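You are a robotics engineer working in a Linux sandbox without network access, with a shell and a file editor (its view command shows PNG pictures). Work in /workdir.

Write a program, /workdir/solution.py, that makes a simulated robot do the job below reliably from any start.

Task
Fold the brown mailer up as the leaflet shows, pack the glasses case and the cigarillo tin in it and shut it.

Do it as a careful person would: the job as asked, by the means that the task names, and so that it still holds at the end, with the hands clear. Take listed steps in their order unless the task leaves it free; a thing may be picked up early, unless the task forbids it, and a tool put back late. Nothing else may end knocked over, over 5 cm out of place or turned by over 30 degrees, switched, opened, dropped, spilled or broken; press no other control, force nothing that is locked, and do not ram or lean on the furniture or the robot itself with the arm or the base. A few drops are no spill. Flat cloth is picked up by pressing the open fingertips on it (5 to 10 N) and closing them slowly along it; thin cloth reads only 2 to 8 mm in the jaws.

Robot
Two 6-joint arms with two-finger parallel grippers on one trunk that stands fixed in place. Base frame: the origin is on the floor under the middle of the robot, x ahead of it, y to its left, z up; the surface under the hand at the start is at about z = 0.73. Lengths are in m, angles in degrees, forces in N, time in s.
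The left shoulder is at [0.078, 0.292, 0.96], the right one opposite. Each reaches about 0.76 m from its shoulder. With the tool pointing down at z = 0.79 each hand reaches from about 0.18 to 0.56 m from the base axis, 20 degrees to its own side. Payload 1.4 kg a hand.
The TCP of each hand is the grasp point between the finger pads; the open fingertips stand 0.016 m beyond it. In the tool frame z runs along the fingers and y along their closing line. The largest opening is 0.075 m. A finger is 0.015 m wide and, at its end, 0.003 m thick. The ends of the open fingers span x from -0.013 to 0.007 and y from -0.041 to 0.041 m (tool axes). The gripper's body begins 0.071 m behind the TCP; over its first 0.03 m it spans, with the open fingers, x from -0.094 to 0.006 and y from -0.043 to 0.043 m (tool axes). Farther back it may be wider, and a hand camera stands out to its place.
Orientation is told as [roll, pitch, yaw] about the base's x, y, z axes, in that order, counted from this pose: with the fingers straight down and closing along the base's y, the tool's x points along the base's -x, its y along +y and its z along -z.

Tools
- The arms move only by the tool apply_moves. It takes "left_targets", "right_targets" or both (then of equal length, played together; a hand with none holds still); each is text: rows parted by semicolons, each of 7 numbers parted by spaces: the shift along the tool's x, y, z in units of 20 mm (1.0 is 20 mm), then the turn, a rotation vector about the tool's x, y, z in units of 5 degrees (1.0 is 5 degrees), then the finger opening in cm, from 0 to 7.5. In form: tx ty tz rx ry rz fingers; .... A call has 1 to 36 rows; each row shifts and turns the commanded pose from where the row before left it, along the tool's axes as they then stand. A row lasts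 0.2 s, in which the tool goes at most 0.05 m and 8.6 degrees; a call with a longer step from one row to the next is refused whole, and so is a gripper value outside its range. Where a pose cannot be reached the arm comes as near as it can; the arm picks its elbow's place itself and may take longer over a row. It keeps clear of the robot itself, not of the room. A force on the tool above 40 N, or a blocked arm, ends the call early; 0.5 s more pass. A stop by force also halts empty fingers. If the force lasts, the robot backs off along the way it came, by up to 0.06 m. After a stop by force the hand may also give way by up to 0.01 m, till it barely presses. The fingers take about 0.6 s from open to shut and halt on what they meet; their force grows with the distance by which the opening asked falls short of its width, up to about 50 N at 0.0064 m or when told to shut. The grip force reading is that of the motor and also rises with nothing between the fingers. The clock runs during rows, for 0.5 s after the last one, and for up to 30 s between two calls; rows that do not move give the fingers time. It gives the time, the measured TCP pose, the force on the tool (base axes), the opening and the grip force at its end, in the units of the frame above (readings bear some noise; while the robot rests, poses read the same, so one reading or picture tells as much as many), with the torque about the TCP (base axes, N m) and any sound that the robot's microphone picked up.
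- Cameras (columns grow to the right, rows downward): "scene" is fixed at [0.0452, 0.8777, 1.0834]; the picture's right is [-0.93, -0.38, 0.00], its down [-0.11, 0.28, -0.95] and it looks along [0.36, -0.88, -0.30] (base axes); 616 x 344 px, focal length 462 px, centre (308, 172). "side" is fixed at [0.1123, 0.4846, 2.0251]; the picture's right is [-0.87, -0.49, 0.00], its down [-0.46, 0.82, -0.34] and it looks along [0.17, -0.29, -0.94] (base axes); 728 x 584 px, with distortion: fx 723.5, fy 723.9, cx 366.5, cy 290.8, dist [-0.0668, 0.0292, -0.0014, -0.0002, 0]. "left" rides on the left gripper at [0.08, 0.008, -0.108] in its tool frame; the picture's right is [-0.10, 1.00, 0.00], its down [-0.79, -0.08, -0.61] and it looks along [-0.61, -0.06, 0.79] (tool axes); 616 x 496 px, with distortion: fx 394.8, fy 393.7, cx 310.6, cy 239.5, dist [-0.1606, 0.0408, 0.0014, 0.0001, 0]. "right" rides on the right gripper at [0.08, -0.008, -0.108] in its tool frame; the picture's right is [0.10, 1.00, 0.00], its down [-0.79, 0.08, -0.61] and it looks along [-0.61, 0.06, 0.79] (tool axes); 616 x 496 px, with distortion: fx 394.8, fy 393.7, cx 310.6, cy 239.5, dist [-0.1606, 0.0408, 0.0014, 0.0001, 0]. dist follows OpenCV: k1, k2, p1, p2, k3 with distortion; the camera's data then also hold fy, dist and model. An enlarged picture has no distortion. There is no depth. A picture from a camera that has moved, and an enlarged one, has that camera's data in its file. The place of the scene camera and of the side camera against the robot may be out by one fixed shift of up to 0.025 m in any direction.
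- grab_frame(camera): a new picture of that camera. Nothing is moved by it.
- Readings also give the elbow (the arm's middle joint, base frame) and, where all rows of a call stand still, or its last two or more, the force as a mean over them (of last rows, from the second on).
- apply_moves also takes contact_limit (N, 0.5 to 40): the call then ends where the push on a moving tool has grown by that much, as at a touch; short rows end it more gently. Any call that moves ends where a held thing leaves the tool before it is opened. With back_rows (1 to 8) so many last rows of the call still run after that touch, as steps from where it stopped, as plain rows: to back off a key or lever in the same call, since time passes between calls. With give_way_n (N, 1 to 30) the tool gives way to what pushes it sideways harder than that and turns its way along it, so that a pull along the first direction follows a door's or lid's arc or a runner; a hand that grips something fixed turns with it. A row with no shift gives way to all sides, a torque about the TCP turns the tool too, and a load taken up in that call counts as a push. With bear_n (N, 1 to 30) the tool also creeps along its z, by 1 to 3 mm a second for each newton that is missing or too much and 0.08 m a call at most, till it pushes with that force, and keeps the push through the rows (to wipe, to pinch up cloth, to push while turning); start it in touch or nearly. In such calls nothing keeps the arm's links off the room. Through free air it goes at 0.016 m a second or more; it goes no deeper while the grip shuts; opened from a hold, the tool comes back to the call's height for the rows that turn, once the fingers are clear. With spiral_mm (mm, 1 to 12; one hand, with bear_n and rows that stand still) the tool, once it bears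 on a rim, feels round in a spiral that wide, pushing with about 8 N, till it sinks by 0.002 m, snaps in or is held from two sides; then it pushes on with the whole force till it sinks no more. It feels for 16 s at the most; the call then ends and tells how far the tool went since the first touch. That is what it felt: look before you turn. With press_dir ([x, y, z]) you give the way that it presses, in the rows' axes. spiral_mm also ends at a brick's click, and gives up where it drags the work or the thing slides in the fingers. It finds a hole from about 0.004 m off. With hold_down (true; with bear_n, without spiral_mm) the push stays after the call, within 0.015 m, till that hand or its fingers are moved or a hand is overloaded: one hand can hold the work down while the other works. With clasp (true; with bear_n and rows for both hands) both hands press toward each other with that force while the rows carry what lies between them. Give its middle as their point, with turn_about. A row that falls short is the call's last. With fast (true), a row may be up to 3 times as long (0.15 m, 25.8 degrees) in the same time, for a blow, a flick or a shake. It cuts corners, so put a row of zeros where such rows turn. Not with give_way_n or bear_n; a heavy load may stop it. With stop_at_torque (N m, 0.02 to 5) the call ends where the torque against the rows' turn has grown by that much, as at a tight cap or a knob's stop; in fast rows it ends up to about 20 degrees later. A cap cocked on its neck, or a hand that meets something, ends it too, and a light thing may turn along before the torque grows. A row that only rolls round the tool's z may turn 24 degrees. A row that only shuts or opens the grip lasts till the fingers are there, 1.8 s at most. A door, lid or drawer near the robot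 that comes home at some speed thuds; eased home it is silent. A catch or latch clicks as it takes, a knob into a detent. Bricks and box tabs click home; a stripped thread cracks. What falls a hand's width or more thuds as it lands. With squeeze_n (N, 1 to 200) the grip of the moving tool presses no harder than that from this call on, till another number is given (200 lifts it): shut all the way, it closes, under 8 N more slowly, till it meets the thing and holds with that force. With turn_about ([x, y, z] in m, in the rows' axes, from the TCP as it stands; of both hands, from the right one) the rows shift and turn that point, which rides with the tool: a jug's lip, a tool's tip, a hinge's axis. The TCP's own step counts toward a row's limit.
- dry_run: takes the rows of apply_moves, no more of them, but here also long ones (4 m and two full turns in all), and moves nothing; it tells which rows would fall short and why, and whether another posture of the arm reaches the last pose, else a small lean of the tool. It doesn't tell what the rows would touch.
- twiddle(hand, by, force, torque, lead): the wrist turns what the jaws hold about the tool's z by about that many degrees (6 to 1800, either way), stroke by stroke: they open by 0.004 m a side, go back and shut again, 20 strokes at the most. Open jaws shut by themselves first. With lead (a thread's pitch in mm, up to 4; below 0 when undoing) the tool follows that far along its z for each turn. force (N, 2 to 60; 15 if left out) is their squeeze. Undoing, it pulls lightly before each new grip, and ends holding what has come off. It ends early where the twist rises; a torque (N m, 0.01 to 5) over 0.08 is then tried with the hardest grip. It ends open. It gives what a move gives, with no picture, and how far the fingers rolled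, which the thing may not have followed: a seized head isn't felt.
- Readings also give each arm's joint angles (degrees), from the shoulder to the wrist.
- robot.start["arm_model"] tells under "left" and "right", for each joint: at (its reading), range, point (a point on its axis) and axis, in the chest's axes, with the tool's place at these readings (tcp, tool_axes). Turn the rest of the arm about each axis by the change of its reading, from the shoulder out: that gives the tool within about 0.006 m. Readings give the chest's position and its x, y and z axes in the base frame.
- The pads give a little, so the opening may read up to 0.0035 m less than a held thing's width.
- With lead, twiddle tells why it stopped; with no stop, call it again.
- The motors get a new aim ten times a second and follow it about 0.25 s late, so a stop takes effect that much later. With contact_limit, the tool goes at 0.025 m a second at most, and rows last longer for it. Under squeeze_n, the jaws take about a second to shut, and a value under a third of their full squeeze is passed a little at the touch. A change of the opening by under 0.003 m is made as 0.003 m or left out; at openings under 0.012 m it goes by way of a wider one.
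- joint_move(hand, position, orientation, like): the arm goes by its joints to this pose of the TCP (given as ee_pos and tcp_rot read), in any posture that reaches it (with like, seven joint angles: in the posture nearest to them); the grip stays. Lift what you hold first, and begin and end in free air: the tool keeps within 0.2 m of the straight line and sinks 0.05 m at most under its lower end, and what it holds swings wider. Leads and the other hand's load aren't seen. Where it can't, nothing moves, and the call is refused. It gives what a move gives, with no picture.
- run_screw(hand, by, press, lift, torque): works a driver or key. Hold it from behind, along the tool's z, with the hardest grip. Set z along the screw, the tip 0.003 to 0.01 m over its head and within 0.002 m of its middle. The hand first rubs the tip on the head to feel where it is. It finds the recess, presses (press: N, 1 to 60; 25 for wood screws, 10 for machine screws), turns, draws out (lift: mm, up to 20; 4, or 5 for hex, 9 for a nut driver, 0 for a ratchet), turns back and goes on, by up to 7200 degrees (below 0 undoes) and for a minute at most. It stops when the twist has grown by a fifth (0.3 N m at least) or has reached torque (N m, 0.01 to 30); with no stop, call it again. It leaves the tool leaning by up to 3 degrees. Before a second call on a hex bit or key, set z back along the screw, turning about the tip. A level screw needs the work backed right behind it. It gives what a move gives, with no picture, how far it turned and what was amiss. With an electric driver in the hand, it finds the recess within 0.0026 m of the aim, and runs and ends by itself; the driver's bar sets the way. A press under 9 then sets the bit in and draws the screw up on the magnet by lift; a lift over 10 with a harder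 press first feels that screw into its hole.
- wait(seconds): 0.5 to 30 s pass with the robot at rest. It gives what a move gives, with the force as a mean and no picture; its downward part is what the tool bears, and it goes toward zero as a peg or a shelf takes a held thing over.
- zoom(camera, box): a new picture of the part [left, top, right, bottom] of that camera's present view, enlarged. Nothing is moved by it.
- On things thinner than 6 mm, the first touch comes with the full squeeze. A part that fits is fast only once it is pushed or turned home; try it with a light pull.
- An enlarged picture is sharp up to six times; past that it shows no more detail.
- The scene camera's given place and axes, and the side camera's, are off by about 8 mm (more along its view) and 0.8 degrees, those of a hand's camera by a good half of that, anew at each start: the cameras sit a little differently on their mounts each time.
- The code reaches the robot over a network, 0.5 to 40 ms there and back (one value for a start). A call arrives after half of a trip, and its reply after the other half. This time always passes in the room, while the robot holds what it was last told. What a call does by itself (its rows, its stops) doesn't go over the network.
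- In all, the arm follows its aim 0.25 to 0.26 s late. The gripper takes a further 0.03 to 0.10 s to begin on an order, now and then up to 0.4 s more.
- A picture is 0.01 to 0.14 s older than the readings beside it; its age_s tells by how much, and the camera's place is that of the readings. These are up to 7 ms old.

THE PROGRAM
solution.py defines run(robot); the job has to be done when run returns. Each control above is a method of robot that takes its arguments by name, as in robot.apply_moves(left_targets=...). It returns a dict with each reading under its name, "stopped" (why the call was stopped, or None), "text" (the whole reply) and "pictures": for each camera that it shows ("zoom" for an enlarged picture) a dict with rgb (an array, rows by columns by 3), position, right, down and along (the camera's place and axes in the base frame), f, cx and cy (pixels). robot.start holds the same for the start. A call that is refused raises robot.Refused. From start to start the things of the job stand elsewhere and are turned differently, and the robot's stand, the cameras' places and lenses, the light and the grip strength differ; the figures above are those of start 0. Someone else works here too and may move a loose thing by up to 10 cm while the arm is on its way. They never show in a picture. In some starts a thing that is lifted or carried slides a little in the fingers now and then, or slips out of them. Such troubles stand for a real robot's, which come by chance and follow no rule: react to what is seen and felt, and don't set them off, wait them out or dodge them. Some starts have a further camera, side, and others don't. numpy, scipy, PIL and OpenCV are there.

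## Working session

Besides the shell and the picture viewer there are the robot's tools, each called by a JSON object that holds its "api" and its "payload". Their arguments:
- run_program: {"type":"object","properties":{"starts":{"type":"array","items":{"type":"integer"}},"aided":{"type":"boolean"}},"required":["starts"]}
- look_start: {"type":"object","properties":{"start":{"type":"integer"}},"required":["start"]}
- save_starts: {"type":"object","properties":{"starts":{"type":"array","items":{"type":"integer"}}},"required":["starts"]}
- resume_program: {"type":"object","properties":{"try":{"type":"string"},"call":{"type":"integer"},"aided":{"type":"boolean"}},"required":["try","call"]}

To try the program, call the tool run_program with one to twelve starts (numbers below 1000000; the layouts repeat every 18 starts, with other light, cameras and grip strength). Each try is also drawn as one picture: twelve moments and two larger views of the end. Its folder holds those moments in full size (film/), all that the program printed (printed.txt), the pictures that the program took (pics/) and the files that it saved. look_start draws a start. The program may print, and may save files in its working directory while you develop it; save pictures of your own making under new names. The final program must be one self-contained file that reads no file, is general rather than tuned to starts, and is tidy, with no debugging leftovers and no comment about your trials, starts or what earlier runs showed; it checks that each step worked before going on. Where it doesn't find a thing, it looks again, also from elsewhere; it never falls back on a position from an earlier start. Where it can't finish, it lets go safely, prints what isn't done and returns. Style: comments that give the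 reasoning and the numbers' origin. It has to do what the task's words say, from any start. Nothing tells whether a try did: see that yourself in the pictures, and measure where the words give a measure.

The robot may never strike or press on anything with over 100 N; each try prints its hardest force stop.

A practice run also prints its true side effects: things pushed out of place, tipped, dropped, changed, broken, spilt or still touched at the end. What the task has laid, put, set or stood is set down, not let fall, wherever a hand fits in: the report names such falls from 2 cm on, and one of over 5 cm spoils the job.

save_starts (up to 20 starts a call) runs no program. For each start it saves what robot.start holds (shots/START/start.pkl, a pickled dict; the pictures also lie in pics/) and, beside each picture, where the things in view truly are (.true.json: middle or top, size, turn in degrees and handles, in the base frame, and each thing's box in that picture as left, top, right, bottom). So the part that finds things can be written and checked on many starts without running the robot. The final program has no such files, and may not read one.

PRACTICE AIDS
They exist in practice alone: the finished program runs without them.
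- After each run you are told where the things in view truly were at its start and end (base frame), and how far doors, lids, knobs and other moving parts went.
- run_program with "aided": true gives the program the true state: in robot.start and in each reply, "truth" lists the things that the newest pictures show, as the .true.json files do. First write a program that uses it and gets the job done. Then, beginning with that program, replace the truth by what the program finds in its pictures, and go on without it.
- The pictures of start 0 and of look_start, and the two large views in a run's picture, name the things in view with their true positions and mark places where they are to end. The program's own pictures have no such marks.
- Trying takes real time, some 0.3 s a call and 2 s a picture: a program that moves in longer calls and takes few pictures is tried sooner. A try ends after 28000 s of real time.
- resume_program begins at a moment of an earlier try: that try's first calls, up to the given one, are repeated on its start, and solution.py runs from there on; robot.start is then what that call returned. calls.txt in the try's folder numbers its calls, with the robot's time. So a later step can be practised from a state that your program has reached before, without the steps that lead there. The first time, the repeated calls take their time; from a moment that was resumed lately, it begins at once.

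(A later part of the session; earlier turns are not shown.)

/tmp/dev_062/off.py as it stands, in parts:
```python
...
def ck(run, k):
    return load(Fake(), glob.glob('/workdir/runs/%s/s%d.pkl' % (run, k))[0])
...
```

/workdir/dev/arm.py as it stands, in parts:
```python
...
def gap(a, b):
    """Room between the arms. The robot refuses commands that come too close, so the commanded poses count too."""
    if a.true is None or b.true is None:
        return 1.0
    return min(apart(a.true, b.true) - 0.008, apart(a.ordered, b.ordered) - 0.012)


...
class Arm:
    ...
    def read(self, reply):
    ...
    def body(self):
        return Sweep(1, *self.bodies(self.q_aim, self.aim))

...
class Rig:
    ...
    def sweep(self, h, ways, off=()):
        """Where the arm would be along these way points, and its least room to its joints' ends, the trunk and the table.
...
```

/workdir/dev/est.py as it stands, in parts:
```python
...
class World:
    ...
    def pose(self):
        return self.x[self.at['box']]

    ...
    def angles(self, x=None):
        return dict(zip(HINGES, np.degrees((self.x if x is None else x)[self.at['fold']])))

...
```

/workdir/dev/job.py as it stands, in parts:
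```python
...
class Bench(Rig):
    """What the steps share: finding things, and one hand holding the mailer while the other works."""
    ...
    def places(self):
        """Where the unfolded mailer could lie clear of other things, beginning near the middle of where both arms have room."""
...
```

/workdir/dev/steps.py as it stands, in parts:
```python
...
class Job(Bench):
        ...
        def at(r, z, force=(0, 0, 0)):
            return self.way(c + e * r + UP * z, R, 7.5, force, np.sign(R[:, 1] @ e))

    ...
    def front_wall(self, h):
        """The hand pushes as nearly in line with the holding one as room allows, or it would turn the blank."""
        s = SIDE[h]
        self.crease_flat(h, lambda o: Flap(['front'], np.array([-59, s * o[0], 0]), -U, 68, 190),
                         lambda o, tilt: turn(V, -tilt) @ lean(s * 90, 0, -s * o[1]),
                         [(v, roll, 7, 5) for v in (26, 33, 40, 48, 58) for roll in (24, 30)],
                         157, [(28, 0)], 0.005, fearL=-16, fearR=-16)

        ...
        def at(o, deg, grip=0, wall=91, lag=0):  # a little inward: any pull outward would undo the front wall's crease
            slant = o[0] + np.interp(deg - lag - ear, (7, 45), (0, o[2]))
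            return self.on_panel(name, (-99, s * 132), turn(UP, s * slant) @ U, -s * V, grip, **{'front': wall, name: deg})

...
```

```bash
cd /workdir && sed -n 1,330p dev/steps.py
```

```text
# ---------------------------------------------------------------- the steps

# How a side wall stands after a failed roll (sprung back, down but not clicked, or not raised at all, with its hook bent more
# or less), and the lid once the hand has left it.
WALL_STATES = {h: [{'outer' + n: a, 'top' + n: b, 'inner' + n: c} for a, b, c in ((52, 52, 62), (90, 70, 110), (20, 70, 5), (35, 45, 5))]
               for h, n in LETTER.items()}
LID_STATES = [{'lid': 91, 'flap': 88}, {'lid': 55, 'flap': 57}]


class Job(Bench):
    """A crease keeps about 0.56 of the angle to which it was bent and held, so 90 degrees take some 155."""

    def edge_lift(self, P, R):
        """Way points that lift a flat panel by friction, one open finger's pad pressed against its cut edge: near, bite, lift, off."""
        c, e, L = P.hinge, P.e, P.length
        need = MOMENT * P.width / L
        # Friction (0.5) must carry the lift with some to spare. A side panel gets less, or its other creases would buckle.
        press, full, top = (min(1 + 3.7 * need, 14), 25, 50) if len(P.names) == 1 else (5, 0, 70)
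        press *= 1 + 0.1 * min(self.slips, 2)

        def at(r, z, force=(0, 0, 0)):
            return self.way(c + e * r + UP * z, R, 7.5, force, np.sign(R[:, 1] @ e))

        lift = []
        for deg in range(5, top + 1, 5):
            r, t = rise(e, deg)
            lift.append(at(L * r @ e, L * r[2], t * need * min(1, deg / 20) - r * press * min(1, 1 - (deg - full) / 150)))
        bite = [at(L + 6, 0, -3 * UP), at(L, 0, -4.5 * e - 1.5 * UP), at(L, 0, -press * e)]
        return [at(L + 7, 30), at(L + 6, 8)], bite, lift, [at(L * r @ e + 10, L * r[2] + 2), at(L + 9, L * 0.6)]

    def raise_edge(self, h, P, R):
        """Leaves the panel standing some 17 degrees high, enough to get a finger behind it."""
        near = self.edge_lift(P, R)[0]
        self.travel(h, near[0])
        self.move({h: near[1:]}, 0.012)
        self.look()
        near, bite, lift, off = self.edge_lift(P, R)
        self.move({h: near[1:]})
        self.settle(h)
        self.move({h: bite[:1]}, 0.004)
        high = np.clip(self.arm[h].short()[2], -0.002, 0.005)  # the fingertip has felt where the table is
        bite, lift = [[w._replace(p=w.p + UP * high) for w in ways] for ways in (bite, lift)]
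        self.move({h: bite[1:2]}, 0.003)
        self.work(h, bite[2:] + lift, 0.005)
        self.work(h, off, 0.01)
        self.look(3, **{P.names[0]: 18})
        if self.angle(*P.names) < 8:
            self.slips += 1
            raise Halt('the panel did not come up')
        self.slips, holder = 0, self.arm[OTHER[h]]
        if np.linalg.norm(holder.short()[:2]) > 0.012:  # jolted out of place, it would be in the panel's way
            self.move({OTHER[h]: [slack(holder.aim), slack(holder.aim, 0.012), slack(holder.aim), holder.aim]}, 0.01)

    def push(self, hinge, e, length, deg, need, R, grip, drop=12, press=2.2):
        """The outer finger's pad against the back of a panel that stands at deg, overlapping its edge by drop mm.

        While the panel is low, the finger also presses toward the crease so as not to slip off."""
        r, t = rise(e, deg)
        across = np.cross(e, UP)
        down = unit(R[:, 2] - across * (R[:, 2] @ across))
        tip = r * length + down * min(drop, length * r[2] - 4) if down @ t < 0 else r * (length - drop)
        force = need * (t - r * np.interp(deg, (20, 45, 90), (press, 0.6 * press, 0)))
        return self.way(hinge + UP * 1.5 + tip - t * 1.5, R, grip, force, np.sign(R[:, 1] @ e))

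    def push_over(self, h, P, R, ways, step, rest):
        """Gets behind the panel, raising it first if it lies flat, and pushes it along ways(), which starts from its angle."""
        lies_flat = self.angle(*P.names) < 10
        if lies_flat:
            self.raise_edge(h, P, R)
        path = ways()
        first = self.nudged(path[0], P.e * 10)
        if lies_flat:
            self.move({h: [slack(first, 0.02)]}, 0.015)
        else:
            self.travel(h, slack(first, 0.02))
        self.move({h: [first]}, 0.007)  # slowly: this ends 4 mm above the table
        self.work(h, path, step, rest)
        return path

    def crease_flat(self, h, panel, attitude, options, top, spots, enough=0.015, **also):
        """Folds a panel of the flat blank over to top degrees. An option is (place, lean along the crease, tilt, opening)."""
        name = panel(options[0]).names[0]

        def over(o, start):
            P = panel(o)
            need = MOMENT * P.width / (P.length - 8)
            # The front wall's flat ears land on the side panels at the end and have to bend too.
            last, press = (2.6, 1.6) if name == 'front' else (1, 2)
            return [self.push(P.hinge, P.e, P.length, deg, need * np.interp(deg, (start, start + 18, 130, 150), (0.3, 1, 1, last)),
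                              attitude(o, o[2]), o[3], press=press) for deg in np.linspace(start, top, 24)]

        def plan(o):
            near, bite, lift, _ = self.edge_lift(panel(o), attitude(o, 7))
            return [near[1], bite[2], lift[-1]] + few(over(o, 20))

        o = self.pair(h, options, plan, spots, [n for n in ('bearL', 'bearR') if n != name], enough, **{name: top})
        self.push_over(h, panel(o), attitude(o, 7), lambda: over(o, self.angle(name)), 0.007, 20 if name == 'front' else 12)
        back = [slack(w) for w in over(o, 0.6 * top - 15)[::-4]]
        self.work(h, back + [slack(back[-1], 0.04)], 0.015)
        self.look(3, **{name: 86}, **also)
        if self.angle(name) > 100:  # it has caught on the holding hand
            self.lift_off(OTHER[h], 0.09)
            self.look(3, 10, **{name: 86})

    def back_ear(self, h):
        s = SIDE[h]
        self.crease_flat(h, lambda o: Flap(['bear' + LETTER[h]], np.array([o[0], s * 95, 0]), s * V, 54.3, 62),
                         lambda o, tilt: lean(0, o[1], -s * tilt), list(product([88], (0, 12, 24, 36), (10, 25, 40), [3])),
                         150, [(30, -s * 20), (30, -s * 50), (10, -s * 50)])

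    def front_wall(self, h):
        """The hand pushes as nearly in line with the holding one as room allows, or it would turn the blank."""
        s = SIDE[h]
        self.crease_flat(h, lambda o: Flap(['front'], np.array([-59, s * o[0], 0]), -U, 68, 190),
                         lambda o, tilt: turn(V, -tilt) @ lean(s * 90, 0, -s * o[1]),
                         [(v, roll, 7, 5) for v in (26, 33, 40, 48, 58) for roll in (24, 30)],
                         157, [(28, 0)], 0.005, fearL=-16, fearR=-16)

    def on_panel(self, name, uv, along, edge, grip, force=(0, 0, 0), tip=None, **folds):
        """The jaws astride a panel, folded as given: fingertips at uv, fingers along and straight edge facing these ways of the blank."""
        R, t = self.panel(name, **folds)
        z = unit(along)
        x = unit(edge - z * (z @ edge))
        return self.way(R @ [*uv, 0] + t, R @ np.column_stack([x, np.cross(z, x), z]), grip, force, tip=tip)

    def front_ear(self, h):
        """Grips the ear of the standing front wall and turns it in.

        An option is (slant, how far the hand is turned at first, further slant that it takes on to reach the end)."""
        s, name = SIDE[h], 'fear' + LETTER[h]

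        def at(o, deg, grip=0, wall=91, lag=0):  # a little inward: any pull outward would undo the front wall's crease
            slant = o[0] + np.interp(deg - lag - ear, (7, 45), (0, o[2]))
            return self.on_panel(name, (-99, s * 132), turn(UP, s * slant) @ U, -s * V, grip, **{'front': wall, name: deg})

        def astride(o, deg, wall, spare=0, push=0):
            """The hand is turned to o[1] already; its nearer pad lies spare mm from the end of the ear, which stands at deg."""
            w, behind = at(o, o[1], 0, wall, o[1] - deg), np.radians(o[1] - deg)
            pad = 54 * np.sin(behind) + 1.5 + spare  # from where the jaws will shut
            grip = min(7.5, 4 + (o[1] - ear) * 0.07, pad / 5 if push else 7.5)
            off = w.R[:, 1] * np.sign(w.R[:, 1] @ (at(o, o[1] - 10, 0, wall, o[1] - 10 - deg).p - w.p))
            shift = w.R[:, 0] * max(0, 48 - 54 * np.cos(behind)) + off * (pad - grip * 5) - UP * 10
            return Way(w.p + shift / 1000, w.R, grip, np.r_[-off * push, np.cross(w.R @ TIP, -off * push) * 0.5])

        def open_round(o):
            return astride(o, ear, self.angle('front'), np.interp(o[1] - ear, (0, 35), (18, 7)))

        def drawn(o):
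            return [astride(o, deg, 91, 0, 2.5) for deg in np.arange(o[1] - 26, ear - 4, -7)[::-1]]

        ear = self.angle(name)
        options = [(slant, ear + ahead, more) for more in (0, 7, 13) for ahead in (0, 20, 35, 50, 62, 72) for slant in (0, -15, 15)]
        o = self.pair(h, options, lambda o: [open_round(o)] + drawn(o)[::-3] + [at(o, deg) for deg in (max(o[1], 20), 90, 120, 153)],
                      [(30, -s * 20), (30, -s * 50), (10, -s * 50)], **{name: 153})
        self.travel(h, slack(open_round(o), 0.05))
        self.look()
        ear = self.angle(name)
        ways = [open_round(o)] + drawn(o)
        self.move({h: ways[:1]})
        self.move({h: ways[1:] + [at(o, o[1], ways[-1].grip), at(o, o[1])]}, 0.01, rest=2, squeeze_n=20)
        self.gripped(h, 0.003, 0.015)  # the ear may still lie slantwise in the jaws
        self.move({h: [at(o, deg) for deg in np.arange(153, o[1], -8)[::-1]]}, deg=8.3, rest=12)
        self.move({h: [at(o, deg) for deg in range(140, 89, -10)] + [at(o, 90, 2)]}, rest=1)
        self.lift_off(h, 0.05)
        self.look(3, **{name: 85})

    def inner_hinge(self, h, u, outer, hook):
        """Where the inner wall turns, with the hook's bend shared alike by the two creases of the top strip."""
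        e = SIDE[h] * V
        return U * u + e * 98.2 + rise(e, outer)[0] * 68.1 + rise(e, outer + hook / 2)[0] * 6.7

    def side_up(self, h, outer, hook):
        """Creases a side: the outer wall up to one angle, then the hook (top strip and inner wall) over to the other."""
        s, n = SIDE[h], LETTER[h]
        P = Flap(['top' + n, 'inner' + n], np.array([-5, s * 170, 0]), s * V, 68.3, 112)

        def path(o):
            now = self.angle('outer' + n), max(self.angle(*P.names), 18)
            keys = [now, (5, 45), (0.3 * outer, 55), (0.55 * outer, 55), (0.83 * outer, 55), (outer, 65), (outer, 90), (outer, hook)]
            return [self.push(self.inner_hinge(h, -5, A, K), s * V, 65.3, A + K, 1.8, lean(0, o[0], -s * o[1]),
                              np.interp(A + K, (20, 60), (4.5, 3)), 15, 1.5) for A, K in via(np.maximum(keys, now), 29)]

        def plan(o):
            near, bite, lift, _ = self.edge_lift(P, lean(0, o[0], -s * 7))
            return [near[1], bite[2], lift[-1]] + few(path(o))

        o = self.pair(h, list(product((0, 12, 24, 36), (15, 30))), plan, [(10, -s * 30), (10, -s * 55), (-12, -s * 20), (-12, -s * 45)])
        ways = self.push_over(h, P, lean(0, o[0], -s * 7), lambda: path(o), 0.01, 8)
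        self.work(h, [slack(w, 0.003) for w in ways[:12:-3]] + [slack(ways[13], 0.05)], 0.015)
        self.world.expect(3, **{'inner' + n: 8})
        self.look(3, **{'outer' + n: 0.54 * outer, 'top' + n: 0.43 * hook})

    def back_wall(self, h, upright):
        """Swings the back wall up by its ear, as far as the hand can pitch in one stroke. Once it is upright, the hand keeps it there."""
        s, g, start = SIDE[h], OTHER[h], self.angle('back')

        def stroke(pitch):
            end = min(94, start + 48 - pitch)
            return [self.on_ear(h, deg, 48 - end + deg, 0, -UP * np.interp(deg, (55, 90), (0, 6))) for deg in np.linspace(start, end, 9)], end

        pitches = [p for p in (-20, -12, -4, 4, 12, 20) if p > min(start - 56, 19)]
        if self.anchor and self.holding(g):
            pitch = self.best(h, pitches, lambda p: few(stroke(p)[0], 3), enough=0.003)
        else:
            pitch = self.pair(h, pitches, lambda p: few(stroke(p)[0], 3), [(-10, -s * 10), (10, -s * 20), (-20, -s * 30)], back=90)
            self.anchor, self.laid = (g, self.arm[g].aim), self.place
        if np.linalg.norm(stroke(pitch)[0][0].p - self.arm[h].aim.p) > 0.03:
            self.travel(h, slack(stroke(pitch)[0][0], 0.045)._replace(grip=4))
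            self.look()
        ways, end = stroke(pitch)
        self.move({h: [slack(ways[0])._replace(grip=3)]}, 0.015)
        self.move({h: [slack(ways[0])]}, rest=2, squeeze_n=50)
        self.gripped(h, 0.003)
        # The higher the lid is off the table, the nearer the mailer can come to where the last steps need it.
        final = FINAL_PLACE + U * np.clip(self.laid[0] - FINAL_PLACE[0], 0, 0.01)
        self.place = self.laid + (final - self.laid) * np.interp(start, (3, 17), (0, 1))
        if not self.in_place((1.2, 1.2, 2)):  # each stroke turns it by 2 degrees, which does no harm
            hold, was = self.arm[g].aim, self.world.pose
            self.lift_off(g, 0.02)
            self.slide({h: self.on_ear(h, start, 48 - end + start, 0, -2 * UP), g: self.arm[g].aim})
            hold = self.carried(hold, was, self.place)
            self.anchor = g, hold
            self.move({g: [slack(hold), hold]}, 0.01)
            self.look(8, 5, back=start)
            ways = stroke(pitch)[0]
        self.move({h: ways}, rest=3)
        if end > 88:
            self.move({h: [self.on_ear(h, 91, min(48, 139 - end), 0, -10 * UP)]})
            self.look(3, 5, back=89)
            if self.angle('back') > upright:
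                self.anchor = h, self.arm[h].aim
                return self.lift_off(g, 0.11)
        back = ways[::-1][:1 + int(8 * 24 / (end - start))]
        self.move({h: back + [slack(back[-1])._replace(grip=3)]}, rest=1)
        self.look(3, back=0.37 * end)

    def heel(self, h, z, grip, down=0):
        """At a pitch of 47 degrees the gripper's heel reaches a side wall's ridge while the fingers still pinch its foot."""
        return self.way((-36, SIDE[h] * 94.8, z), lean(0, 47), grip, -down * UP, tip=HEEL)

    def press_home(self, h):
        """Pinches a rolled wall, which brings its tabs over their slots, and presses on its ridge, harder by steps."""
        arm = self.arm[h]
        for z, squeeze in ((83, 35), (81, 50), (78, 50), (84, 50), (80, 50)):  # the tabs may drag on the floor: then lower and harder
            self.move({h: [self.heel(h, z, 1.6), self.heel(h, z + 4, 0)]}, rest=5, squeeze_n=squeeze)
            if not 0.004 < arm.opening < 0.0105:  # two walls and an ear are 9 mm
                continue
            for level, down in ((77, 0), (75, 1), (73, 3), (73, 8), (73, 13), (73, 18)):
                self.move({h: [self.heel(h, level, 0, down)]}, 0.005, rest=1, squeeze_n=5)  # a light pinch keeps the tabs in line
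                if arm.felt > (21 if 'click' in self.heard else 29):  # well under the robot's stop at 40 N
                    break
            self.move({h: [self.heel(h, 78, 0)]}, 0.005, rest=1)
            self.move({h: [self.heel(h, 78, 1.6)]}, rest=1)
            if 'click' in self.heard:
                return

    def roll(self, h):
        """Rolls a side wall over its two ears with the corner in the open jaws, pinches it, and presses its tabs home."""
        s, n = SIDE[h], LETTER[h]
        e, outer, hook = s * V, self.angle('outer' + n), self.angle('top' + n, 'inner' + n)
        pinched = outer + hook > 240

        def at(u, pitch, v, z, tilt, grip, inward, down):
            return self.way((u, s * v, z), lean(0, pitch, -s * tilt), grip, -e * inward - UP * down, s)

        def swing(o):
            """The inner finger leads the hook over the ears, the outer one brings the wall up behind it."""
            ways, low = [], min(outer, 60)
            for a in np.linspace(low - 10, 82, 14):
                k, r, need = [np.interp(a, (low, low + 17, 82), x) for x in ((hook, hook + 8, max(70, hook + 8)), (22, 22, 28), (0.3, 2, 2.7))]
                along, t = rise(e, a + k)
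                p = self.inner_hinge(h, 0, a, 10) + UP * 1.5 + along * r - t * 1.5
                span = np.clip(p[2] - 30, 0, 42)
                ways.append(at(*o, p @ e + span, p[2] - span, 45, span / 7, -need * t @ e, -need * t[2]))
            return ways

        def close(o):
            keys = [(*o, 47, 45, 6, 2.5, 2), (*o, 48, 30, 5.4, 3, 2.5), (*o, 47, 15, 4.8, 3, 3),
                    (22, 44, 43, 5, 4, 2.5, 4), (26, 47, 36, 0, 3.2, 2, 4), (26, 47, 30, 0, 2.4, 1, 2)]
            return [at(u, pitch, 99.7, *k) for u, pitch, *k in via(keys, 16)]

        def outside(o):
            """Well clear of the hook, whose end overhangs the place where the fingers start."""
            return slack(self.heel(h, 170, 3)) if pinched else self.nudged(swing(o)[0], e * 25 + UP * 30)

        def plan(o):
            return [outside(o)] + few(swing(o), 3) * (not pinched) + few(close(o), 3) + [self.heel(h, 70, 0, 14)]

        options = [(15, 40), (20, 46), (5, 32)]
        if self.rolled:  # the pinch jolts the holding hand, whose reading must stay under the robot's stop
            o = self.pair(h, options, plan, [(-10, -s * 30), (-10, -s * 50), (10, -s * 40)], LID, press=11)
        else:  # the other hand holds the back wall
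            o = self.best(h, options, plan, off=LID)
        self.travel(h, outside(o))
        self.look()
        self.heard = ''
        try:
            self.move({h: [self.heel(h, 86, 3)] if pinched else swing(o) + close(o)}, 0.01)
            if self.arm[h].short() @ self.world.frame()[0] @ e < 0.012:  # else the wall has not come up
                self.press_home(h)
            self.let_go(h)
        finally:
            if 'click' in self.heard:
                self.world.lock(*[k + n for k in ('outer', 'top', 'inner', 'fear', 'bear')])
                self.rolled.append(h)
                self.anchor = None
        if h in self.rolled:
            self.look(5)
        else:
            self.world.expect(3, **{'fear' + n: 88, 'bear' + n: 88})
            self.look(5, 8, WALL_STATES[h][1:], **WALL_STATES[h][0])

    def first_side(self):
        for upright in np.linspace(86, 76, 9):  # the ear may slip in the jaws: a new grip is tried before making do with less
            if self.holding('left') and self.angle('back') > 75:
                break
            self.back_wall('left', upright)
        else:
            raise Halt('the back wall does not stay up')
        self.roll('right')
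        if self.rolled:
            self.let_go('left')
            self.world.expect(2, back=89)
            self.look(3, bearL=self.angle('bearL'))

    def jaws(self, pose, floor, end, slant, grip):
        """Across a thing that lies so, slanting toward one end so that the box's walls are missed; the tips 3 mm above its floor."""
        R = rotmat(UP * (pose[2] + np.pi * end)) @ lean(0, slant)
```

```bash
cd /workdir && sed -n 330,660p dev/steps.py
```

```text
        R = rotmat(UP * (pose[2] + np.pi * end)) @ lean(0, slant)
        return Way([*pose[:2], floor + 0.003] + unit(R[:, 0] * [1, 1, 0]) * 0.002 - R @ (TIP + [0.005, 0, 0]), R, grip)

    def spot(self, h, name, floor, was):
        """Where the hand's camera sees the thing, the same way round as it was."""
        now = find_goods(self.world, [self.view(h)], name, floor)
        if now is None:
            raise Lost('the %s is not where it was' % name)
        return now - UP * np.pi * np.round((now[2] - was[2]) / np.pi)

    def in_jaws(self, h, name, slant):
        """How far the held thing has slid away from the camera. Its height is left free, so its width tells how near it is."""
        view, R = self.view(h), lean(0, slant)
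        seen = [rays[own] for rays, own in outlines(view, name)]
        if not seen:
            raise Lost('the %s is not in the hand' % name)
        eye = R @ (view.p + self.world.x[self.world.at[h + ' cam'][:3]] - TIP - [0.005, 0, 0])
        meant = np.array([0.002, 0, 0, -0.003])
        slid = fit_block(name, max(seen, key=len), R @ view.R, eye, view.f[0], meant, [0.02, 0.002, 0.03, 0.005])[0] - meant[0]
        return np.clip(slid, -0.04, 0.04) if abs(slid) > 0.008 else 0  # less is within the error of this measure

    def pick_up(self, h, name, put):
        """Grips the thing in its middle and lifts it a little. Gives the hand's slant, and the slant that it needs at the box.

        The two differ only where the trunk leaves no other way; the thing then levels itself as it is set down."""
        if name not in self.goods:
            raise Lost('the %s is not to be seen' % name)

        def pick(o):
            return self.jaws(self.goods[name], floor, o[0], o[1], 7.5)

        def vantage(slant):
            """From 11 cm the camera sees both ends, and the more upright the better."""
            R = self.jaws(self.goods[name], floor, o[0], slant, 0).R
            return Way([*self.goods[name][:2], floor + 0.02] - R @ [-0.035, 0, 0.11], R, 7.5)

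        for _ in range(4):  # until it is still seen, from just above, where the hand has gone for it
            on_board = name in self.board and np.linalg.norm((self.goods[name] - self.board[name])[:2]) < 0.03
            floor = TABLE + BOARD * on_board
            options = [(end, slant - less, slant) for less in (0, 8, 15) for slant in (22, 27, 32, 40) for end in (0, 1)]
            o = self.best(h, options, lambda o: [pick(o)] + put(o[2]), enough=0.008)
            self.travel(h, vantage(self.best(h, (0, 10, 20, 30, 40), lambda slant: [vantage(slant)], off=NAMES)))
            was, self.goods[name] = self.goods[name], self.spot(h, name, floor, self.goods[name])
            if (np.abs(self.goods[name] - was) < [0.02, 0.02, 0.2]).all():
                self.travel(h, slack(pick(o), 0.03))
                self.settle(h)
                near = self.spot(h, name, floor, self.goods[name])
                if (np.abs(near - self.goods[name]) < [0.02, 0.02, 0.2]).all():
                    break
                self.goods[name] = near
        else:
            raise Lost('the %s does not stay where it is seen' % name)
        self.move({h: [pick(o)]}, 0.008)
        self.taken_from = pick(o)._replace(grip=0)
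        self.move({h: [self.taken_from]}, rest=4, squeeze_n=25)
        self.gripped(h, GOODS[name][0][1])
        self.arm[h].load = name
        self.move({h: [slack(self.taken_from, 0.03)]})
        return o[1:]

    def pack(self, name):
        """Lays the thing lengthwise on what is in the box already, in the very middle: the wings come down 10 mm from its ends."""
        h, size = 'right', GOODS[name][0]
        arm, wide = self.arm[h], size[1] * 100 + 0.7
        level = TABLE + 2 * HALF + sum(GOODS[n][0][2] for n in self.packed)
        high, off = TABLE + 0.095 - level, 0  # the walls are 68 mm high

        def put(slant, grip=0, up=0):
            """The hand leans 9 degrees to the front, or its wrist would touch the lid; that lowers the thing's front edge by 4 mm."""
            at, D = np.r_[self.to_base([10, -1000 * off, 0])[:2], level + 0.004], turn(self.world.frame()[0] @ V, -9)
            w = self.jaws(np.r_[at[:2], self.world.pose[2] + np.pi / 2], at[2], 0, slant, grip)
            return Way(at + D @ (w.p - at) + UP * up, D @ w.R, grip)

        self.park('left')
        gripped_at, slant = self.pick_up(h, name, lambda slant: [put(slant, wide, high), put(slant, wide)])
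        droop = size[0] / 2 * np.sin(np.radians(slant - gripped_at))
        high += droop
        self.travel(h, self.nudged(put(slant, 0, high), [-45, -200, 0]))
        self.look()
        self.gripped(h, size[1])
        self.move({h: [self.nudged(put(slant, 0, high), -25 * U), put(slant, 0, high)]})
        self.settle(h)
        off = self.in_jaws(h, name, gripped_at)
        self.move({h: [put(slant, 0, high - 0.01)]})
        self.settle(h)
        self.move({h: [put(slant, 0, 0.012 + droop)]}, 0.012)
        if arm.short()[2] > 0.015:
            raise Halt('the %s does not go into the box' % name)
        arm.load = None
        self.move({h: [put(slant, 0, -0.002)]}, 0.008, rest=1, squeeze_n=8)
        self.move({h: [put(slant, wide)]}, rest=2)
        self.move({h: [put(slant, wide, high), self.nudged(put(slant, wide, high), [-20, -20, 10])]})
        if not self.inside(name, self.look(3)):
            raise Lost('the %s is not in the box' % name)
        self.packed.append(name)

    def inside(self, name, views):
        """Whether some view shows 15 square cm of that thing's colour through the box's mouth."""
        for view in views:
            Rc, eye, _ = self.world.camera(view, self.world.x)
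            mouth = np.array([self.to_base([u, v, 68]) for u, v in ((-59, -92), (59, -92), (59, 92), (-59, 92))])
            C = (mouth - eye) @ Rc
            if C[:, 2].min() > 0.02:
                shown = cv2.fillConvexPoly(np.zeros_like(view.hidden), view.pix(C).astype(np.int32), 1) & coloured(view, name)
                if shown.sum() * (C[:, 2].mean() / view.f[0]) ** 2 > 0.0015 * 0.5:
                    return True
        return False

    def flap(self, h):
        """Bends the flap to about 105 degrees only: its spring against the front wall is what keeps the lid shut."""
        s = SIDE[h]

        def at(o, deg, grip=0, pull=0, lid=0):
            D = turn(UP, s * o[0])
            return self.on_panel('flap', (241.5 + 22, s * 45), D @ -U, D @ V * s, grip, pull * U, TIP, lid=lid, flap=deg)

        def path(o):
            start = self.angle('flap')
            return [at(o, deg, 0, np.interp(deg - start, (0, 15), (0, 2.2))) for deg in np.linspace(start, o[1], 15)]

        def astride(grip, back=0):
            w = at(o, self.angle('flap'), grip, 0, self.angle('lid'))
            return w._replace(p=w.p - w.R[:, 2] * back)

        o = self.pair(h, [(slant, top) for top in (104, 94, 84) for slant in (90, 78, 66)], lambda o: few(path(o)),
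                      [(-59, -s * 30), (-59, -s * 50)], enough=0.004, flap=105, lid=3)
        self.travel(h, astride(4, 0.06))
        self.look()
        self.move({h: [astride(4)]}, 0.02)
        self.settle(h)
        self.move({h: [astride(0)]}, rest=2, squeeze_n=50)
        self.gripped(h, 0.003)
        self.work(h, path(o), 0.02, rest=8)
        self.work(h, [at(o, deg) for deg in np.linspace(o[1], 0.56 * o[1], 7)[1:]], 0.02)
        self.let_go(h, 3, 0.06)
        self.world.expect(3, lid=0)
        self.look(3, flap=0.55 * o[1])

    def wing(self, h):
        """One finger pushes the wing round, then the jaws pinch it against the lid, so that it stays past 90 degrees.

        An option is (yaw, roll, how much less the hand rolls at first, where the wrist is near its stop)."""
        s, name = SIDE[h], 'wing' + LETTER[h]

        def at(o, deg, need=0, off=0, grip=7.5):
            """The front finger's innermost corner on the wing's outer face; the lid gives by 3 degrees a newton."""
            lid = self.angle('lid') + 3 * need * np.cos(np.radians(deg))
            R, t = self.panel(name, lid=lid, **{name: deg})
            hand = lean(s * o[0], 0, -s * (o[1] - np.interp(deg, (20, 90), (o[2], 0))))
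            tip = TIP + [-0.005 * s * np.sign(hand[1, 0]), -np.sign(hand[0, 1]) * grip / 200, 0]
            spot = [187, s * (87.5 + np.interp(deg, (140, 175), (44, 30))), -np.interp(deg, (0, 90), (6, 1.5)) - off]
            return self.way(R @ spot + t, hand, grip, R @ [0, s * 0.15 * (deg < 100), 1] * need, tip=tip)

        def plan(o):
            return [beside(o)] + [at(o, deg, 3.2) for deg in (0, 50, 90, 125)] + [at(o, 175, 0, 0, 0.6)]

        def beside(o):
            return self.nudged(at(o, self.angle(name), 0, 14), s * 40 * V)

        options = [(*o, less) for less in (0, 12, 24) for o in ((90, 45), (90, 38), (-90, 75), (-90, 68), (90, 32), (-90, 62))]
        o = self.pair(h, options, plan, [(-59, -s * 30), (-59, -s * 50), (-59, s * 25)], ('flap',), 0.01, **{name: 160})
        self.travel(h, beside(o))
        self.look()
        start = self.angle(name)
        self.move({h: [at(o, start, 0, 14)]})
        ways = [at(o, deg, np.interp(deg - start, (0, 15), (1, 3.2))) for deg in np.linspace(start, 125, 20)]
        ways += [at(o, deg, need, 0, grip) for deg, need, grip in via([(130, 3.2, 7), (145, 3, 3.5), (160, 1, 1.8), (175, 0, 0.6)], 10)]
        self.work(h, ways, 0.01)
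        self.move({h: [ways[-1]._replace(grip=0)]}, rest=10, squeeze_n=12)
        back = [at(o, deg, 0, 3, grip) for deg, grip in via([(160, 2.5), (135, 5), (110, 7), (85, 7.5)], 7)]
        self.work(h, back + [self.nudged(back[-1], s * 40 * V)], 0.025)
        self.world.expect(3, lid=self.angle('lid'))
        self.look(3, **{name: 98})

    def on_lid(self, h, roll, lid, flap, pitch, r, spare, back, down):
        """One fingertip on the flap, r from its crease, the other on the lid or spare short of it, pushing back and down so hard."""
        (A, a), (B, b) = [self.panel(n, lid=lid, flap=flap) for n in ('lid', 'flap')]
        hinge, front, across = A @ [127, 0, -1.5] + a, B @ [241.5 + r, -SIDE[h] * 20, -1.5] + b, turn(V, -pitch) @ U
        span = min((hinge - front) @ A[:, 2] / (across @ A[:, 2]) + spare, 75)
        return self.way(front + across * span / 2, turn(V, -pitch) @ lean(-SIDE[h] * 90, 0, -SIDE[h] * roll), span / 10, U * back - UP * down)

    def reopen(self, h, spots):
        """A lid that has been down yields too easily for its flap to be curled: shut fingers under the flap's end bend it back."""
        def path(o):
            end = rise(U, self.angle('lid') + 90)[0] * 114.5 + rise(U, self.angle('lid', 'flap') + 90)[0] * 61
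            start, R = np.degrees(np.arctan2(end[2], -end[0])), turn(V, -o[0]) @ lean(-SIDE[h] * 90, 0, -SIDE[h] * o[1])
            return [self.push(np.array([56, 0, 68]), -U, np.linalg.norm(end), deg, 1.5, R, 0, 18, 0.5)
                    for deg in np.linspace(start, start + self.angle('lid') + 32, 20)]

        o = self.pair(h, list(product((40, 30), (15, 30))), lambda o: few(path(o)), spots, press=13)
        self.travel(h, self.nudged(path(o)[0], [-25, 0, -5]))
        ways = path(o)
        self.move({h: ways}, 0.015, rest=10)
        self.move({h: [self.nudged(ways[-1], [-130, 0, -20])]})
        self.look(5, 10, lid=4, flap=self.angle('flap'))

    def shut(self, h):
        """Curls the flap under until it rests on the wings, brings the lid down so that all three enter the box, and presses it home."""
        s = SIDE[h]

        def path(o):
            """The forces are those of the two creases on the fingers. The front finger guides the flap in from just over the front wall."""
            lid, flap, pitch = self.angle('lid'), self.angle('flap'), o[1]
            keys = [(lid, flap, pitch, 42, 26, 0, 0), (lid + 7, flap + 16, pitch, 42, 22, 0, 2), (lid + 10, 90, pitch, 40, 18, 1.2, 4.5),
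                    (lid + 11, 105, pitch, 38, 16, 2.6, 6), (lid + 12, 117, pitch - 3, 38, 14, 4, 6.5),
                    (lid + 15, 117, pitch - 6, 38, 0, 3.5, 7), (max(26, lid + 19), 117, pitch - 7, 38, 0, 2.5, 7.5),
                    (38, 117, -6, 38, 0, 3.5, 7.5), (46, 117, -3, 40, 0, 4, 8), (54, 117, 5, 41, 0, 4, 7.5), (62, 117, 14, 40, 0, 3, 7),
                    (70, 115, 18, 32, 0, 1.5, 7)]
            return [self.on_lid(h, o[0], *k) for k in via(keys, 3 * len(keys) - 2)]

        def press(lid, r, pitch, grip, force):
            """The rear finger alone, square on the lid at r from its crease; a push along the lid would make it slide."""
            R, t = self.panel('lid', lid=lid)
            return self.way(R @ [127 + r, -s * 20, -1] + t, turn(V, -pitch) @ lean(-s * 90, 0, -s * o[0]), grip, force * R[:, 2], s)

        o, ridge = (20, 0), [(-25, -s * 95.5)]
        if 15 < self.angle('lid') < 65:
            self.reopen(h, ridge)
        if self.angle('lid') < 65:
            o = self.pair(h, [(roll, pitch) for pitch in (0, 8, 16) for roll in (20, 30)],
                          lambda o: [slack(path(o)[0], 0.025)] + few(path(o), 7), ridge, press=13)
            self.travel(h, slack(path(o)[0], 0.025))
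            self.look()
            ways = path(o)
            self.move({h: ways[:13]}, 0.01, rest=1)
            self.move({h: ways[13:16]}, 0.01, rest=4, squeeze_n=14)  # the jaws must hold the corner before the lid goes on
            down = [press(*k) for k in via([(74, 64, 12, 6.5, 8), (80, 64, 4, 7.5, 9), (91, 64, -4, 7.5, 11)], 7)]
            self.move({h: ways[16:] + down}, 0.01, rest=6)
            self.move({h: [slack(down[-1], up) for up in (0, 0.05)]})
            self.look(5, 8, LID_STATES[1:], **LID_STATES[0])
            if self.angle('lid') < 65:
                raise Halt('the lid sprang open')
        w = press(90, 98, 0, 0, 9)
        self.travel(h, slack(w, 0.05))
        self.move({h: [slack(w), w]}, 0.012, rest=12)
        down = self.arm[h].short()[2] < 0.004
        self.move({h: [slack(w), slack(w, 0.1)]})
        for g in HANDS:
            self.park(g)
        self.look(5, 8, LID_STATES[1:], **LID_STATES[0])
        self.closed = down and self.angle('lid') > 78  # the pictures tell whether it has stayed, but only to 10 degrees

    def steps(self):
        """What is to be done, how, how to tell that it is, and the creases that a failed attempt may have left anywhere."""
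        L, R = HANDS

        def crease(what, act, least, *names, also=(), states=()):
            return what, act, lambda: self.angle(*names) >= least, names + also, states

        return [
            ('find the mailer', self.calibrate, lambda: self.table is not None, ()),
            crease('fold the left back ear', lambda: self.back_ear(L), 65, 'bearL'),
            ('slide the mailer within reach', self.bring_near, lambda: self.place is not None and self.in_place(1.5), ()),
            crease('fold the right back ear', lambda: self.back_ear(R), 65, 'bearR'),
            crease('raise the front wall', lambda: self.front_wall(L), 84, 'front', also=('fearL', 'fearR')),
            crease('fold the left front ear', lambda: self.front_ear(L), 72, 'fearL', also=('front',)),
            crease('crease the left side', lambda: self.side_up(L, 44, 100), 55, 'outerL', 'topL', 'innerL'),
            crease('fold the right front ear', lambda: self.front_ear(R), 72, 'fearR', also=('front',)),
            crease('crease the right side', lambda: self.side_up(R, 90, 112), 80, 'outerR', 'topR', 'innerR'),
            ('raise the back wall and roll the right side', self.first_side, lambda: R in self.rolled,
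             ('back', 'outerR', 'topR', 'innerR'), WALL_STATES[R]),
            ('roll the left side', lambda: self.roll(L), lambda: L in self.rolled, ('outerL', 'topL', 'innerL'), WALL_STATES[L]),
            *[('pack the ' + n, lambda n=n: self.pack(n), lambda n=n: n in self.packed, ()) for n in GOODS],
            crease('fold the flap', lambda: self.flap(R), 42, 'flap', also=('lid',)),
            crease('fold the right wing', lambda: self.wing(R), 88, 'wingR', also=('lid',)),
            crease('fold the left wing', lambda: self.wing(L), 88, 'wingL', also=('lid',)),
            ('shut the lid', lambda: self.shut(L), lambda: self.closed, ('lid', 'flap'), LID_STATES)]

    def hands_off(self, hands=HANDS):
        """Frees the hands and raises them; a thing that is still in the jaws is first put back."""
        for h in hands:
            arm = self.arm[h]
            if arm.load and arm.opening > 0.03:
                self.move({h: [slack(arm.aim, max(0, TABLE + 0.115 - arm.aim.p[2]))]}, 0.012)  # out of the box
                self.travel(h, slack(self.taken_from, 0.03))
                self.move({h: [self.taken_from]}, 0.008, rest=1)
            arm.load = None
            if (arm.aim.p + arm.aim.R @ TIP)[2] < TABLE + 0.2:
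                self.let_go(h, max(arm.aim.grip, 3) if arm.aim.grip else max(arm.opening * 100 + 0.7, 3), 0.04)

    def recover(self, trouble, creases, states):
        if self.anchor:
            h, hold = self.anchor
            self.move({h: [hold]}, 0.01)
            self.hands_off([OTHER[h]])
        else:
            self.hands_off()
        self.world.expect(15, **{n: self.angle(n) for n in creases})
        if self.anchor or not isinstance(trouble, Lost):
            return self.look(8, others=states)
        if self.table is not None:
            for h in HANDS:
                self.park(h)
            self.survey()

    def attempt(self, what, act, done, creases, states=()):
        """Up to four tries at one step, each from what is seen after the last."""
        trouble = None
        for _ in range(4):
            try:
                if trouble:
                    self.recover(trouble, creases, states)
                    trouble = None
                if not (done() or self.anchor or self.in_place(3)) and self.angle('lid') < 20:
                    self.drag()
                if not done():
                    act()
                if done():
                    return
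            except (Halt, self.robot.Refused) as error:
                trouble = error
        raise Halt(trouble or 'it does not stay')


def run(robot):
    job = Job(robot)
    todo = job.steps()
    try:
        while todo:
            job.attempt(*todo[0])
            todo.pop(0)
    except Halt as why:
        print('Not done: %s (%s).' % (', '.join(step[0] for step in todo), why))
    try:
        job.hands_off()
        for h in HANDS:
            job.park(h)
    except (Halt, robot.Refused) as why:
        print('The hands could not be parked (%s).' % why)
```

```bash
cd /workdir && cat /tmp/f1.py && cat dev/off.py && cat dev/feas.py && cat dev/all.sh
```

```text
exec(open('/workdir/dev/feas.py').read())
exec(open('/workdir/dev/tab.py').read())
exec(open('/workdir/dev/off.py').read())
import time
def walk(run):
    j = ck(run, 1); W = j.world
    W2, views = calib(run); j.table = W2.free_table(views)
    cv2.imwrite('/tmp/tab_%s.png' % run, np.clip(crop(j.table) * 8000, 0, 255).astype(np.uint8))
    W.expect(1, bearL=88)
    t = time.process_time(); j.place = j.places()[0]; out = '%s %.1fs %s' % (run, time.process_time() - t, (j.place * [1000, 1000, 57.3]).round())
    W.x[W.at["box"]] = j.place + [.005, .004, 0]
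    for name, act, f in STATES:
        W.expect(1, **f); log = []
        def drag(): W.x[W.at['box']] = j.place; log.append(' DRAG %s' % (j.place * [1000, 1000, 57.3]).round())
        def choose(*a): c = Bench.choose(j, *a); j.c = c; return c
        def hold(h, w): raise Stop
        j.drag, j.choose, j.hold = drag, choose, hold; t = time.process_time()
        try: act(j)
        except Stop: pass
        except Halt as e: log.append(' HALT')
        out += ' |%s %s %.0f%s%s' % (''.join(log), name, j.c.room * 1000, ' (%d,%d,%d)' % (j.c.option[0], j.c.option[1] + 16, j.c.option[2]) if 'fear' in name and j.c.option else '', ' %.0fs' % (time.process_time() - t) if log else '')
    return out
from multiprocessing import Pool
runs = sys.argv[1:] or ['057_start%d' % k for k in (0, 1, 3, 5, 8, 9, 11, 17)] + ['054_start%d' % k for k in (0, 2, 9, 11, 13)]
with Pool(8) as p:
    for l in p.map(walk, runs): print(l)
# offline: load a real checkpoint for planning experiments
import sys, os, glob
os.chdir('/tmp')
for f in 'base body vis est arm job steps dbg'.split(): exec(compile(open('/workdir/dev/%s.py' % f).read(), f, 'exec'))
class Stop(Exception): pass
class Fake:
    start = {}; Refused = Stop
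def ck(run, k):
    return load(Fake(), glob.glob('/workdir/runs/%s/s%d.pkl' % (run, k))[0])
def parts(j, h, ways, other=None):
    arm = j.arm[h]; kin = arm.kin; q = None
    for w in ways:
        q, err = arm.ik(w, q); o = arm.order(q, w.force); b, bo = arm.balls(q, w.grip), balls(kin, o, w.grip)
        d = np.linalg.norm(np.maximum(np.maximum(TRUNK[0][0] - bo[:, :3], bo[:, :3] - TRUNK[1][0]), 0), axis=-1) - bo[:, 3]
        print('  ', h, j.to_box(w.p).round(), 'err %.3f' % err, np.degrees(q).round(), 'beam %.0f/%.0f (ball %d)' % (off_trunk(b, 0) * 1000, d.min() * 1000, d.argmin()),
              '' if other is None else 'other %.0f/%.0f' % (apart(b, other.true) * 1000, apart(bo, other.ordered) * 1000))
# planning feasibility of each step at a place, with the arm errors of real calibrations
exec(open('/workdir/dev/off.py').read())
STATES = [('bearR', lambda j: j.back_ear('right'), dict(bearL=88)),
 ('front', lambda j: j.front_wall('left'), dict(bearR=88)),
 ('fearL', lambda j: j.front_ear('left'), dict(front=87, fearL=-16, fearR=-16)),
 ('sideL', lambda j: j.side_up('left', 44, 100), dict(fearL=85)),
 ('fearR', lambda j: j.front_ear('right'), dict(outerL=23, topL=40, innerL=5)),
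 ('sideR', lambda j: j.side_up('right', 90, 112), dict(fearR=85)),
 ('back', lambda j: j.back_wall('left', 84), dict(outerR=48, topR=53, innerR=6))]
def probe(j, act):
    out = {}
    def hold(h, w): out['hold'] = (j.to_box(w.p + w.R @ TIP)[:2].round(), Rotation.from_matrix(j.world.frame()[0].T @ w.R @ R0.T).as_euler('xyz', degrees=True).round()); out['w'] = (h, w)
    def pair(h, options, plan, spots, off=(), *a, **k):
        o = Bench.pair(j, h, options, plan, spots, off, *a, **k); mine = j.sweep(h, plan(o), off); body = j.sweep(*[out['w'][0], [out['w'][1]]])
        out.update(o=o, spare=(mine.spare, body.spare + .005, gap(mine, body)), ways=plan(o)); raise Stop
    j.hold, j.pair = hold, pair
    try: act(j)
    except Stop: pass
    except Halt: out['spare'] = (-.099,)
    return out
def setup(run, pose, **folds):
    j = ck(run, 1); W = j.world; W.x[W.at['box']] = [pose[0], pose[1], np.radians(pose[2])]; W.x[W.at['fold']] = 0; W.expect(1, **folds); return j
def table(run, pose, only=None, loud=False):
    folds, line = {}, ''
    for name, act, f in STATES:
        folds.update(f)
        if only and name not in only: continue
        r = probe(setup(run, pose, **folds), act)
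        line += ' %s %3.0f%s' % (name, min(r['spare']) * 1000, 'mhg'[np.argmin(r['spare'])]) + (' %s %s\n' % (r.get('o'), r.get('hold')) if loud else '')
    return '%s %s:%s' % (run[4:], pose, line)
def many(jobs):
    from multiprocessing import Pool
    with Pool(8) as p:
        for l in p.starmap(table, jobs): print(l)
#!/bin/bash
# all.sh [extra python line] : debug build ; all.sh final : final build
cd /workdir/dev
if [ "$1" = final ]; then ./mk.sh base.py body.py vis.py est.py arm.py job.py steps.py; else echo "$1" > /tmp/extra.py; ./mk.sh base.py body.py vis.py est.py arm.py job.py steps.py dbg.py /tmp/extra.py; fi
```

```bash
cd /workdir && for r in 059_start37 062_start55; do echo == $r; awk '/^-- 2 /,/^-- 7/' runs/$r/log.txt | grep "^--\|place\|hold \|option\|TROUBLE\|slide" | cut -c1-170; done; ls runs/064_start73
```

```text
== 059_start37
-- 2 slide the mailer within reach #49
   place [350. 260.   8.]
 94.2 #58 slide:1338 | bearL=92 box 350 263 8 t0 | l [134 4 25] e[-1 3 -3] g2 F[-3 2 1]
-- 3 fold the right back ear #64
   hold left [34. 20.  4.] [-20.  -9.   3.]
   option (88, 36, 25, 3)
-- 4 raise the front wall #93
   place [350. 270.  -6.]
155.1 #102 slide:1338 |  box 351 270 -6 t0 | l [109 80 24] e[-2 2 -3] g2 F[-3 0 1]
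   hold right [28.  3.  6.] [  0. -45.  90.]
   option (26, 30, 7, 5)
   option (26, 30, 7, 5)
-- 5 fold the left front ear #149
   hold right [ 32. -52.   3.] [ 38.  -4. -38.]
   option (0, np.float64(-10.57105927409562), 0)
-- 6 crease the left side #167
   hold right [ 14. -31.   4.] [ 38. -20. -15.]
   option (0, 15)
-- 7 fold the right front ear #195
== 062_start55
-- 2 slide the mailer within reach #51
   place [355. 270.  -2.]
 92.7 #60 slide:1347 |  box 359 267 -2 t0 | l [152 -15 26] e[-1 -2 -2] g2 F[-3 2 1]
-- 3 fold the right back ear #65
   hold left [34. 20.  4.] [-20.  -9.   3.]
   option (88, 36, 25, 3)
-- 4 raise the front wall #95
   hold right [28.  3.  6.] [  0. -45.  90.]
   option (26, 30, 7, 5)
   option (26, 30, 7, 5)
-- 5 fold the left front ear #132
   hold right [ 32. -52.   3.] [ 38.  -4. -38.]
   option (0, np.float64(-11.946859339421906), 0)
-- 6 crease the left side #150
   hold right [ 14. -31.   4.] [ 38. -20. -15.]
   option (0, 15)
-- 7 fold the right front ear #180
calls.txt
film
film.png
kin.pkl
log.txt
looks.pkl
pics
printed.txt
s1.pkl
s2.pkl
s3.pkl
s4.pkl
solution.py
```

```bash
cd /workdir && cat > /tmp/g1.py <<'EOF'
exec(open('/workdir/dev/feas.py').read())
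j = ck('064_start73', 4); W = j.world
print('pose', W.pose * [1000,1000,57.3], {k: round(v) for k, v in W.angles().items() if abs(v) > 3})
for p in j.places(): print((p * [1000,1000,57.3]).round())
img = np.clip(j.table * 8000, 0, 255).astype(np.uint8)
print(img.shape)
def one(pose):
    j = ck('064_start73', 4); W = j.world
    W.x[W.at['box']] = [pose[0]/1000, pose[1]/1000, np.radians(pose[2])]
    out = {}
    def choose(*a):
        c = Bench.choose(j, *a); out['c'] = c; out['a'] = a; raise Stop
    j.choose = choose
    try: j.front_wall('left')
    except Stop: pass
    c, a = out['c'], out['a']
    if c.option is None:
        # best own spare
        sp = [(round(j.sweep('left', a[2](o), a[4]).spare*1000), o) for o in a[1]]
        hs = max(round(j.sweep('right', [w]).spare*1000) for w in a[3])
        return '%s none; mine %s hold %s' % (pose, max(sp), hs)
    mine = j.sweep('left', a[2](c.option), a[4]); body = j.sweep('right', [c.hold])
    return '%s room %.0f opt %s mine %.0f hold %.0f gap %.0f' % (pose, c.room*1000, c.option, mine.spare*1000, body.spare*1000+5, gap(mine, body)*1000)
from multiprocessing import Pool
with Pool(8) as p:
    for l in p.map(one, [(x, y, h) for x in (350, 358, 366) for y in (250, 262, 274) for h in (-11, -6, -2, 3)]): print(l)
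EOF
python3 /tmp/g1.py
```

```text
pose [352.4 260.1   7.8] {'bearL': 85, 'bearR': 92}
[350. 260.   8.]
[350. 270.  -6.]
[350. 270.  -2.]
[345. 270.   3.]
[345. 270. -11.]
[350. 270. -16.]
(325, 400)multiprocessing.pool.RemoteTraceback: 
"""
Traceback (most recent call last):
  File "dbg", line 54, in move
  File "arm", line 219, in move
  File "arm", line 184, in send
  File "dbg", line 17, in f
    if c.option is None:
                ^^^^^^^^
AttributeError: 'Fake' object has no attribute 'apply_moves'

During handling of the above exception, another exception occurred:

Traceback (most recent call last):
  File "/tmp/g1.py", line 14, in one
    try: j.front_wall('left')
         ~~~~~~~~~~~~^^^^^^^^
  File "steps", line 116, in front_wall
  File "steps", line 98, in crease_flat
  File "dbg", line 101, in pair
  File "job", line 235, in pair
  File "job", line 154, in lift_off
  File "dbg", line 59, in move
KeyError: 'left_ft_force'
"""

The above exception was the direct cause of the following exception:

Traceback (most recent call last):
  File "/tmp/g1.py", line 26, in <module>
    for l in p.map(one, [(x, y, h) for x in (350, 358, 366) for y in (250, 262, 274) for h in (-11, -6, -2, 3)]): print(l)
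             ~~~~~^^^^^^^^^^^^^^^^^^^^^^^^^^^^^^^^^^^^^^^^^^^^^^^^^^^^^^^^^^^^^^^^^^^^^^^^^^^^^^^^^^^^^^^^^^^^^^
KeyError: 'left_ft_force'
```

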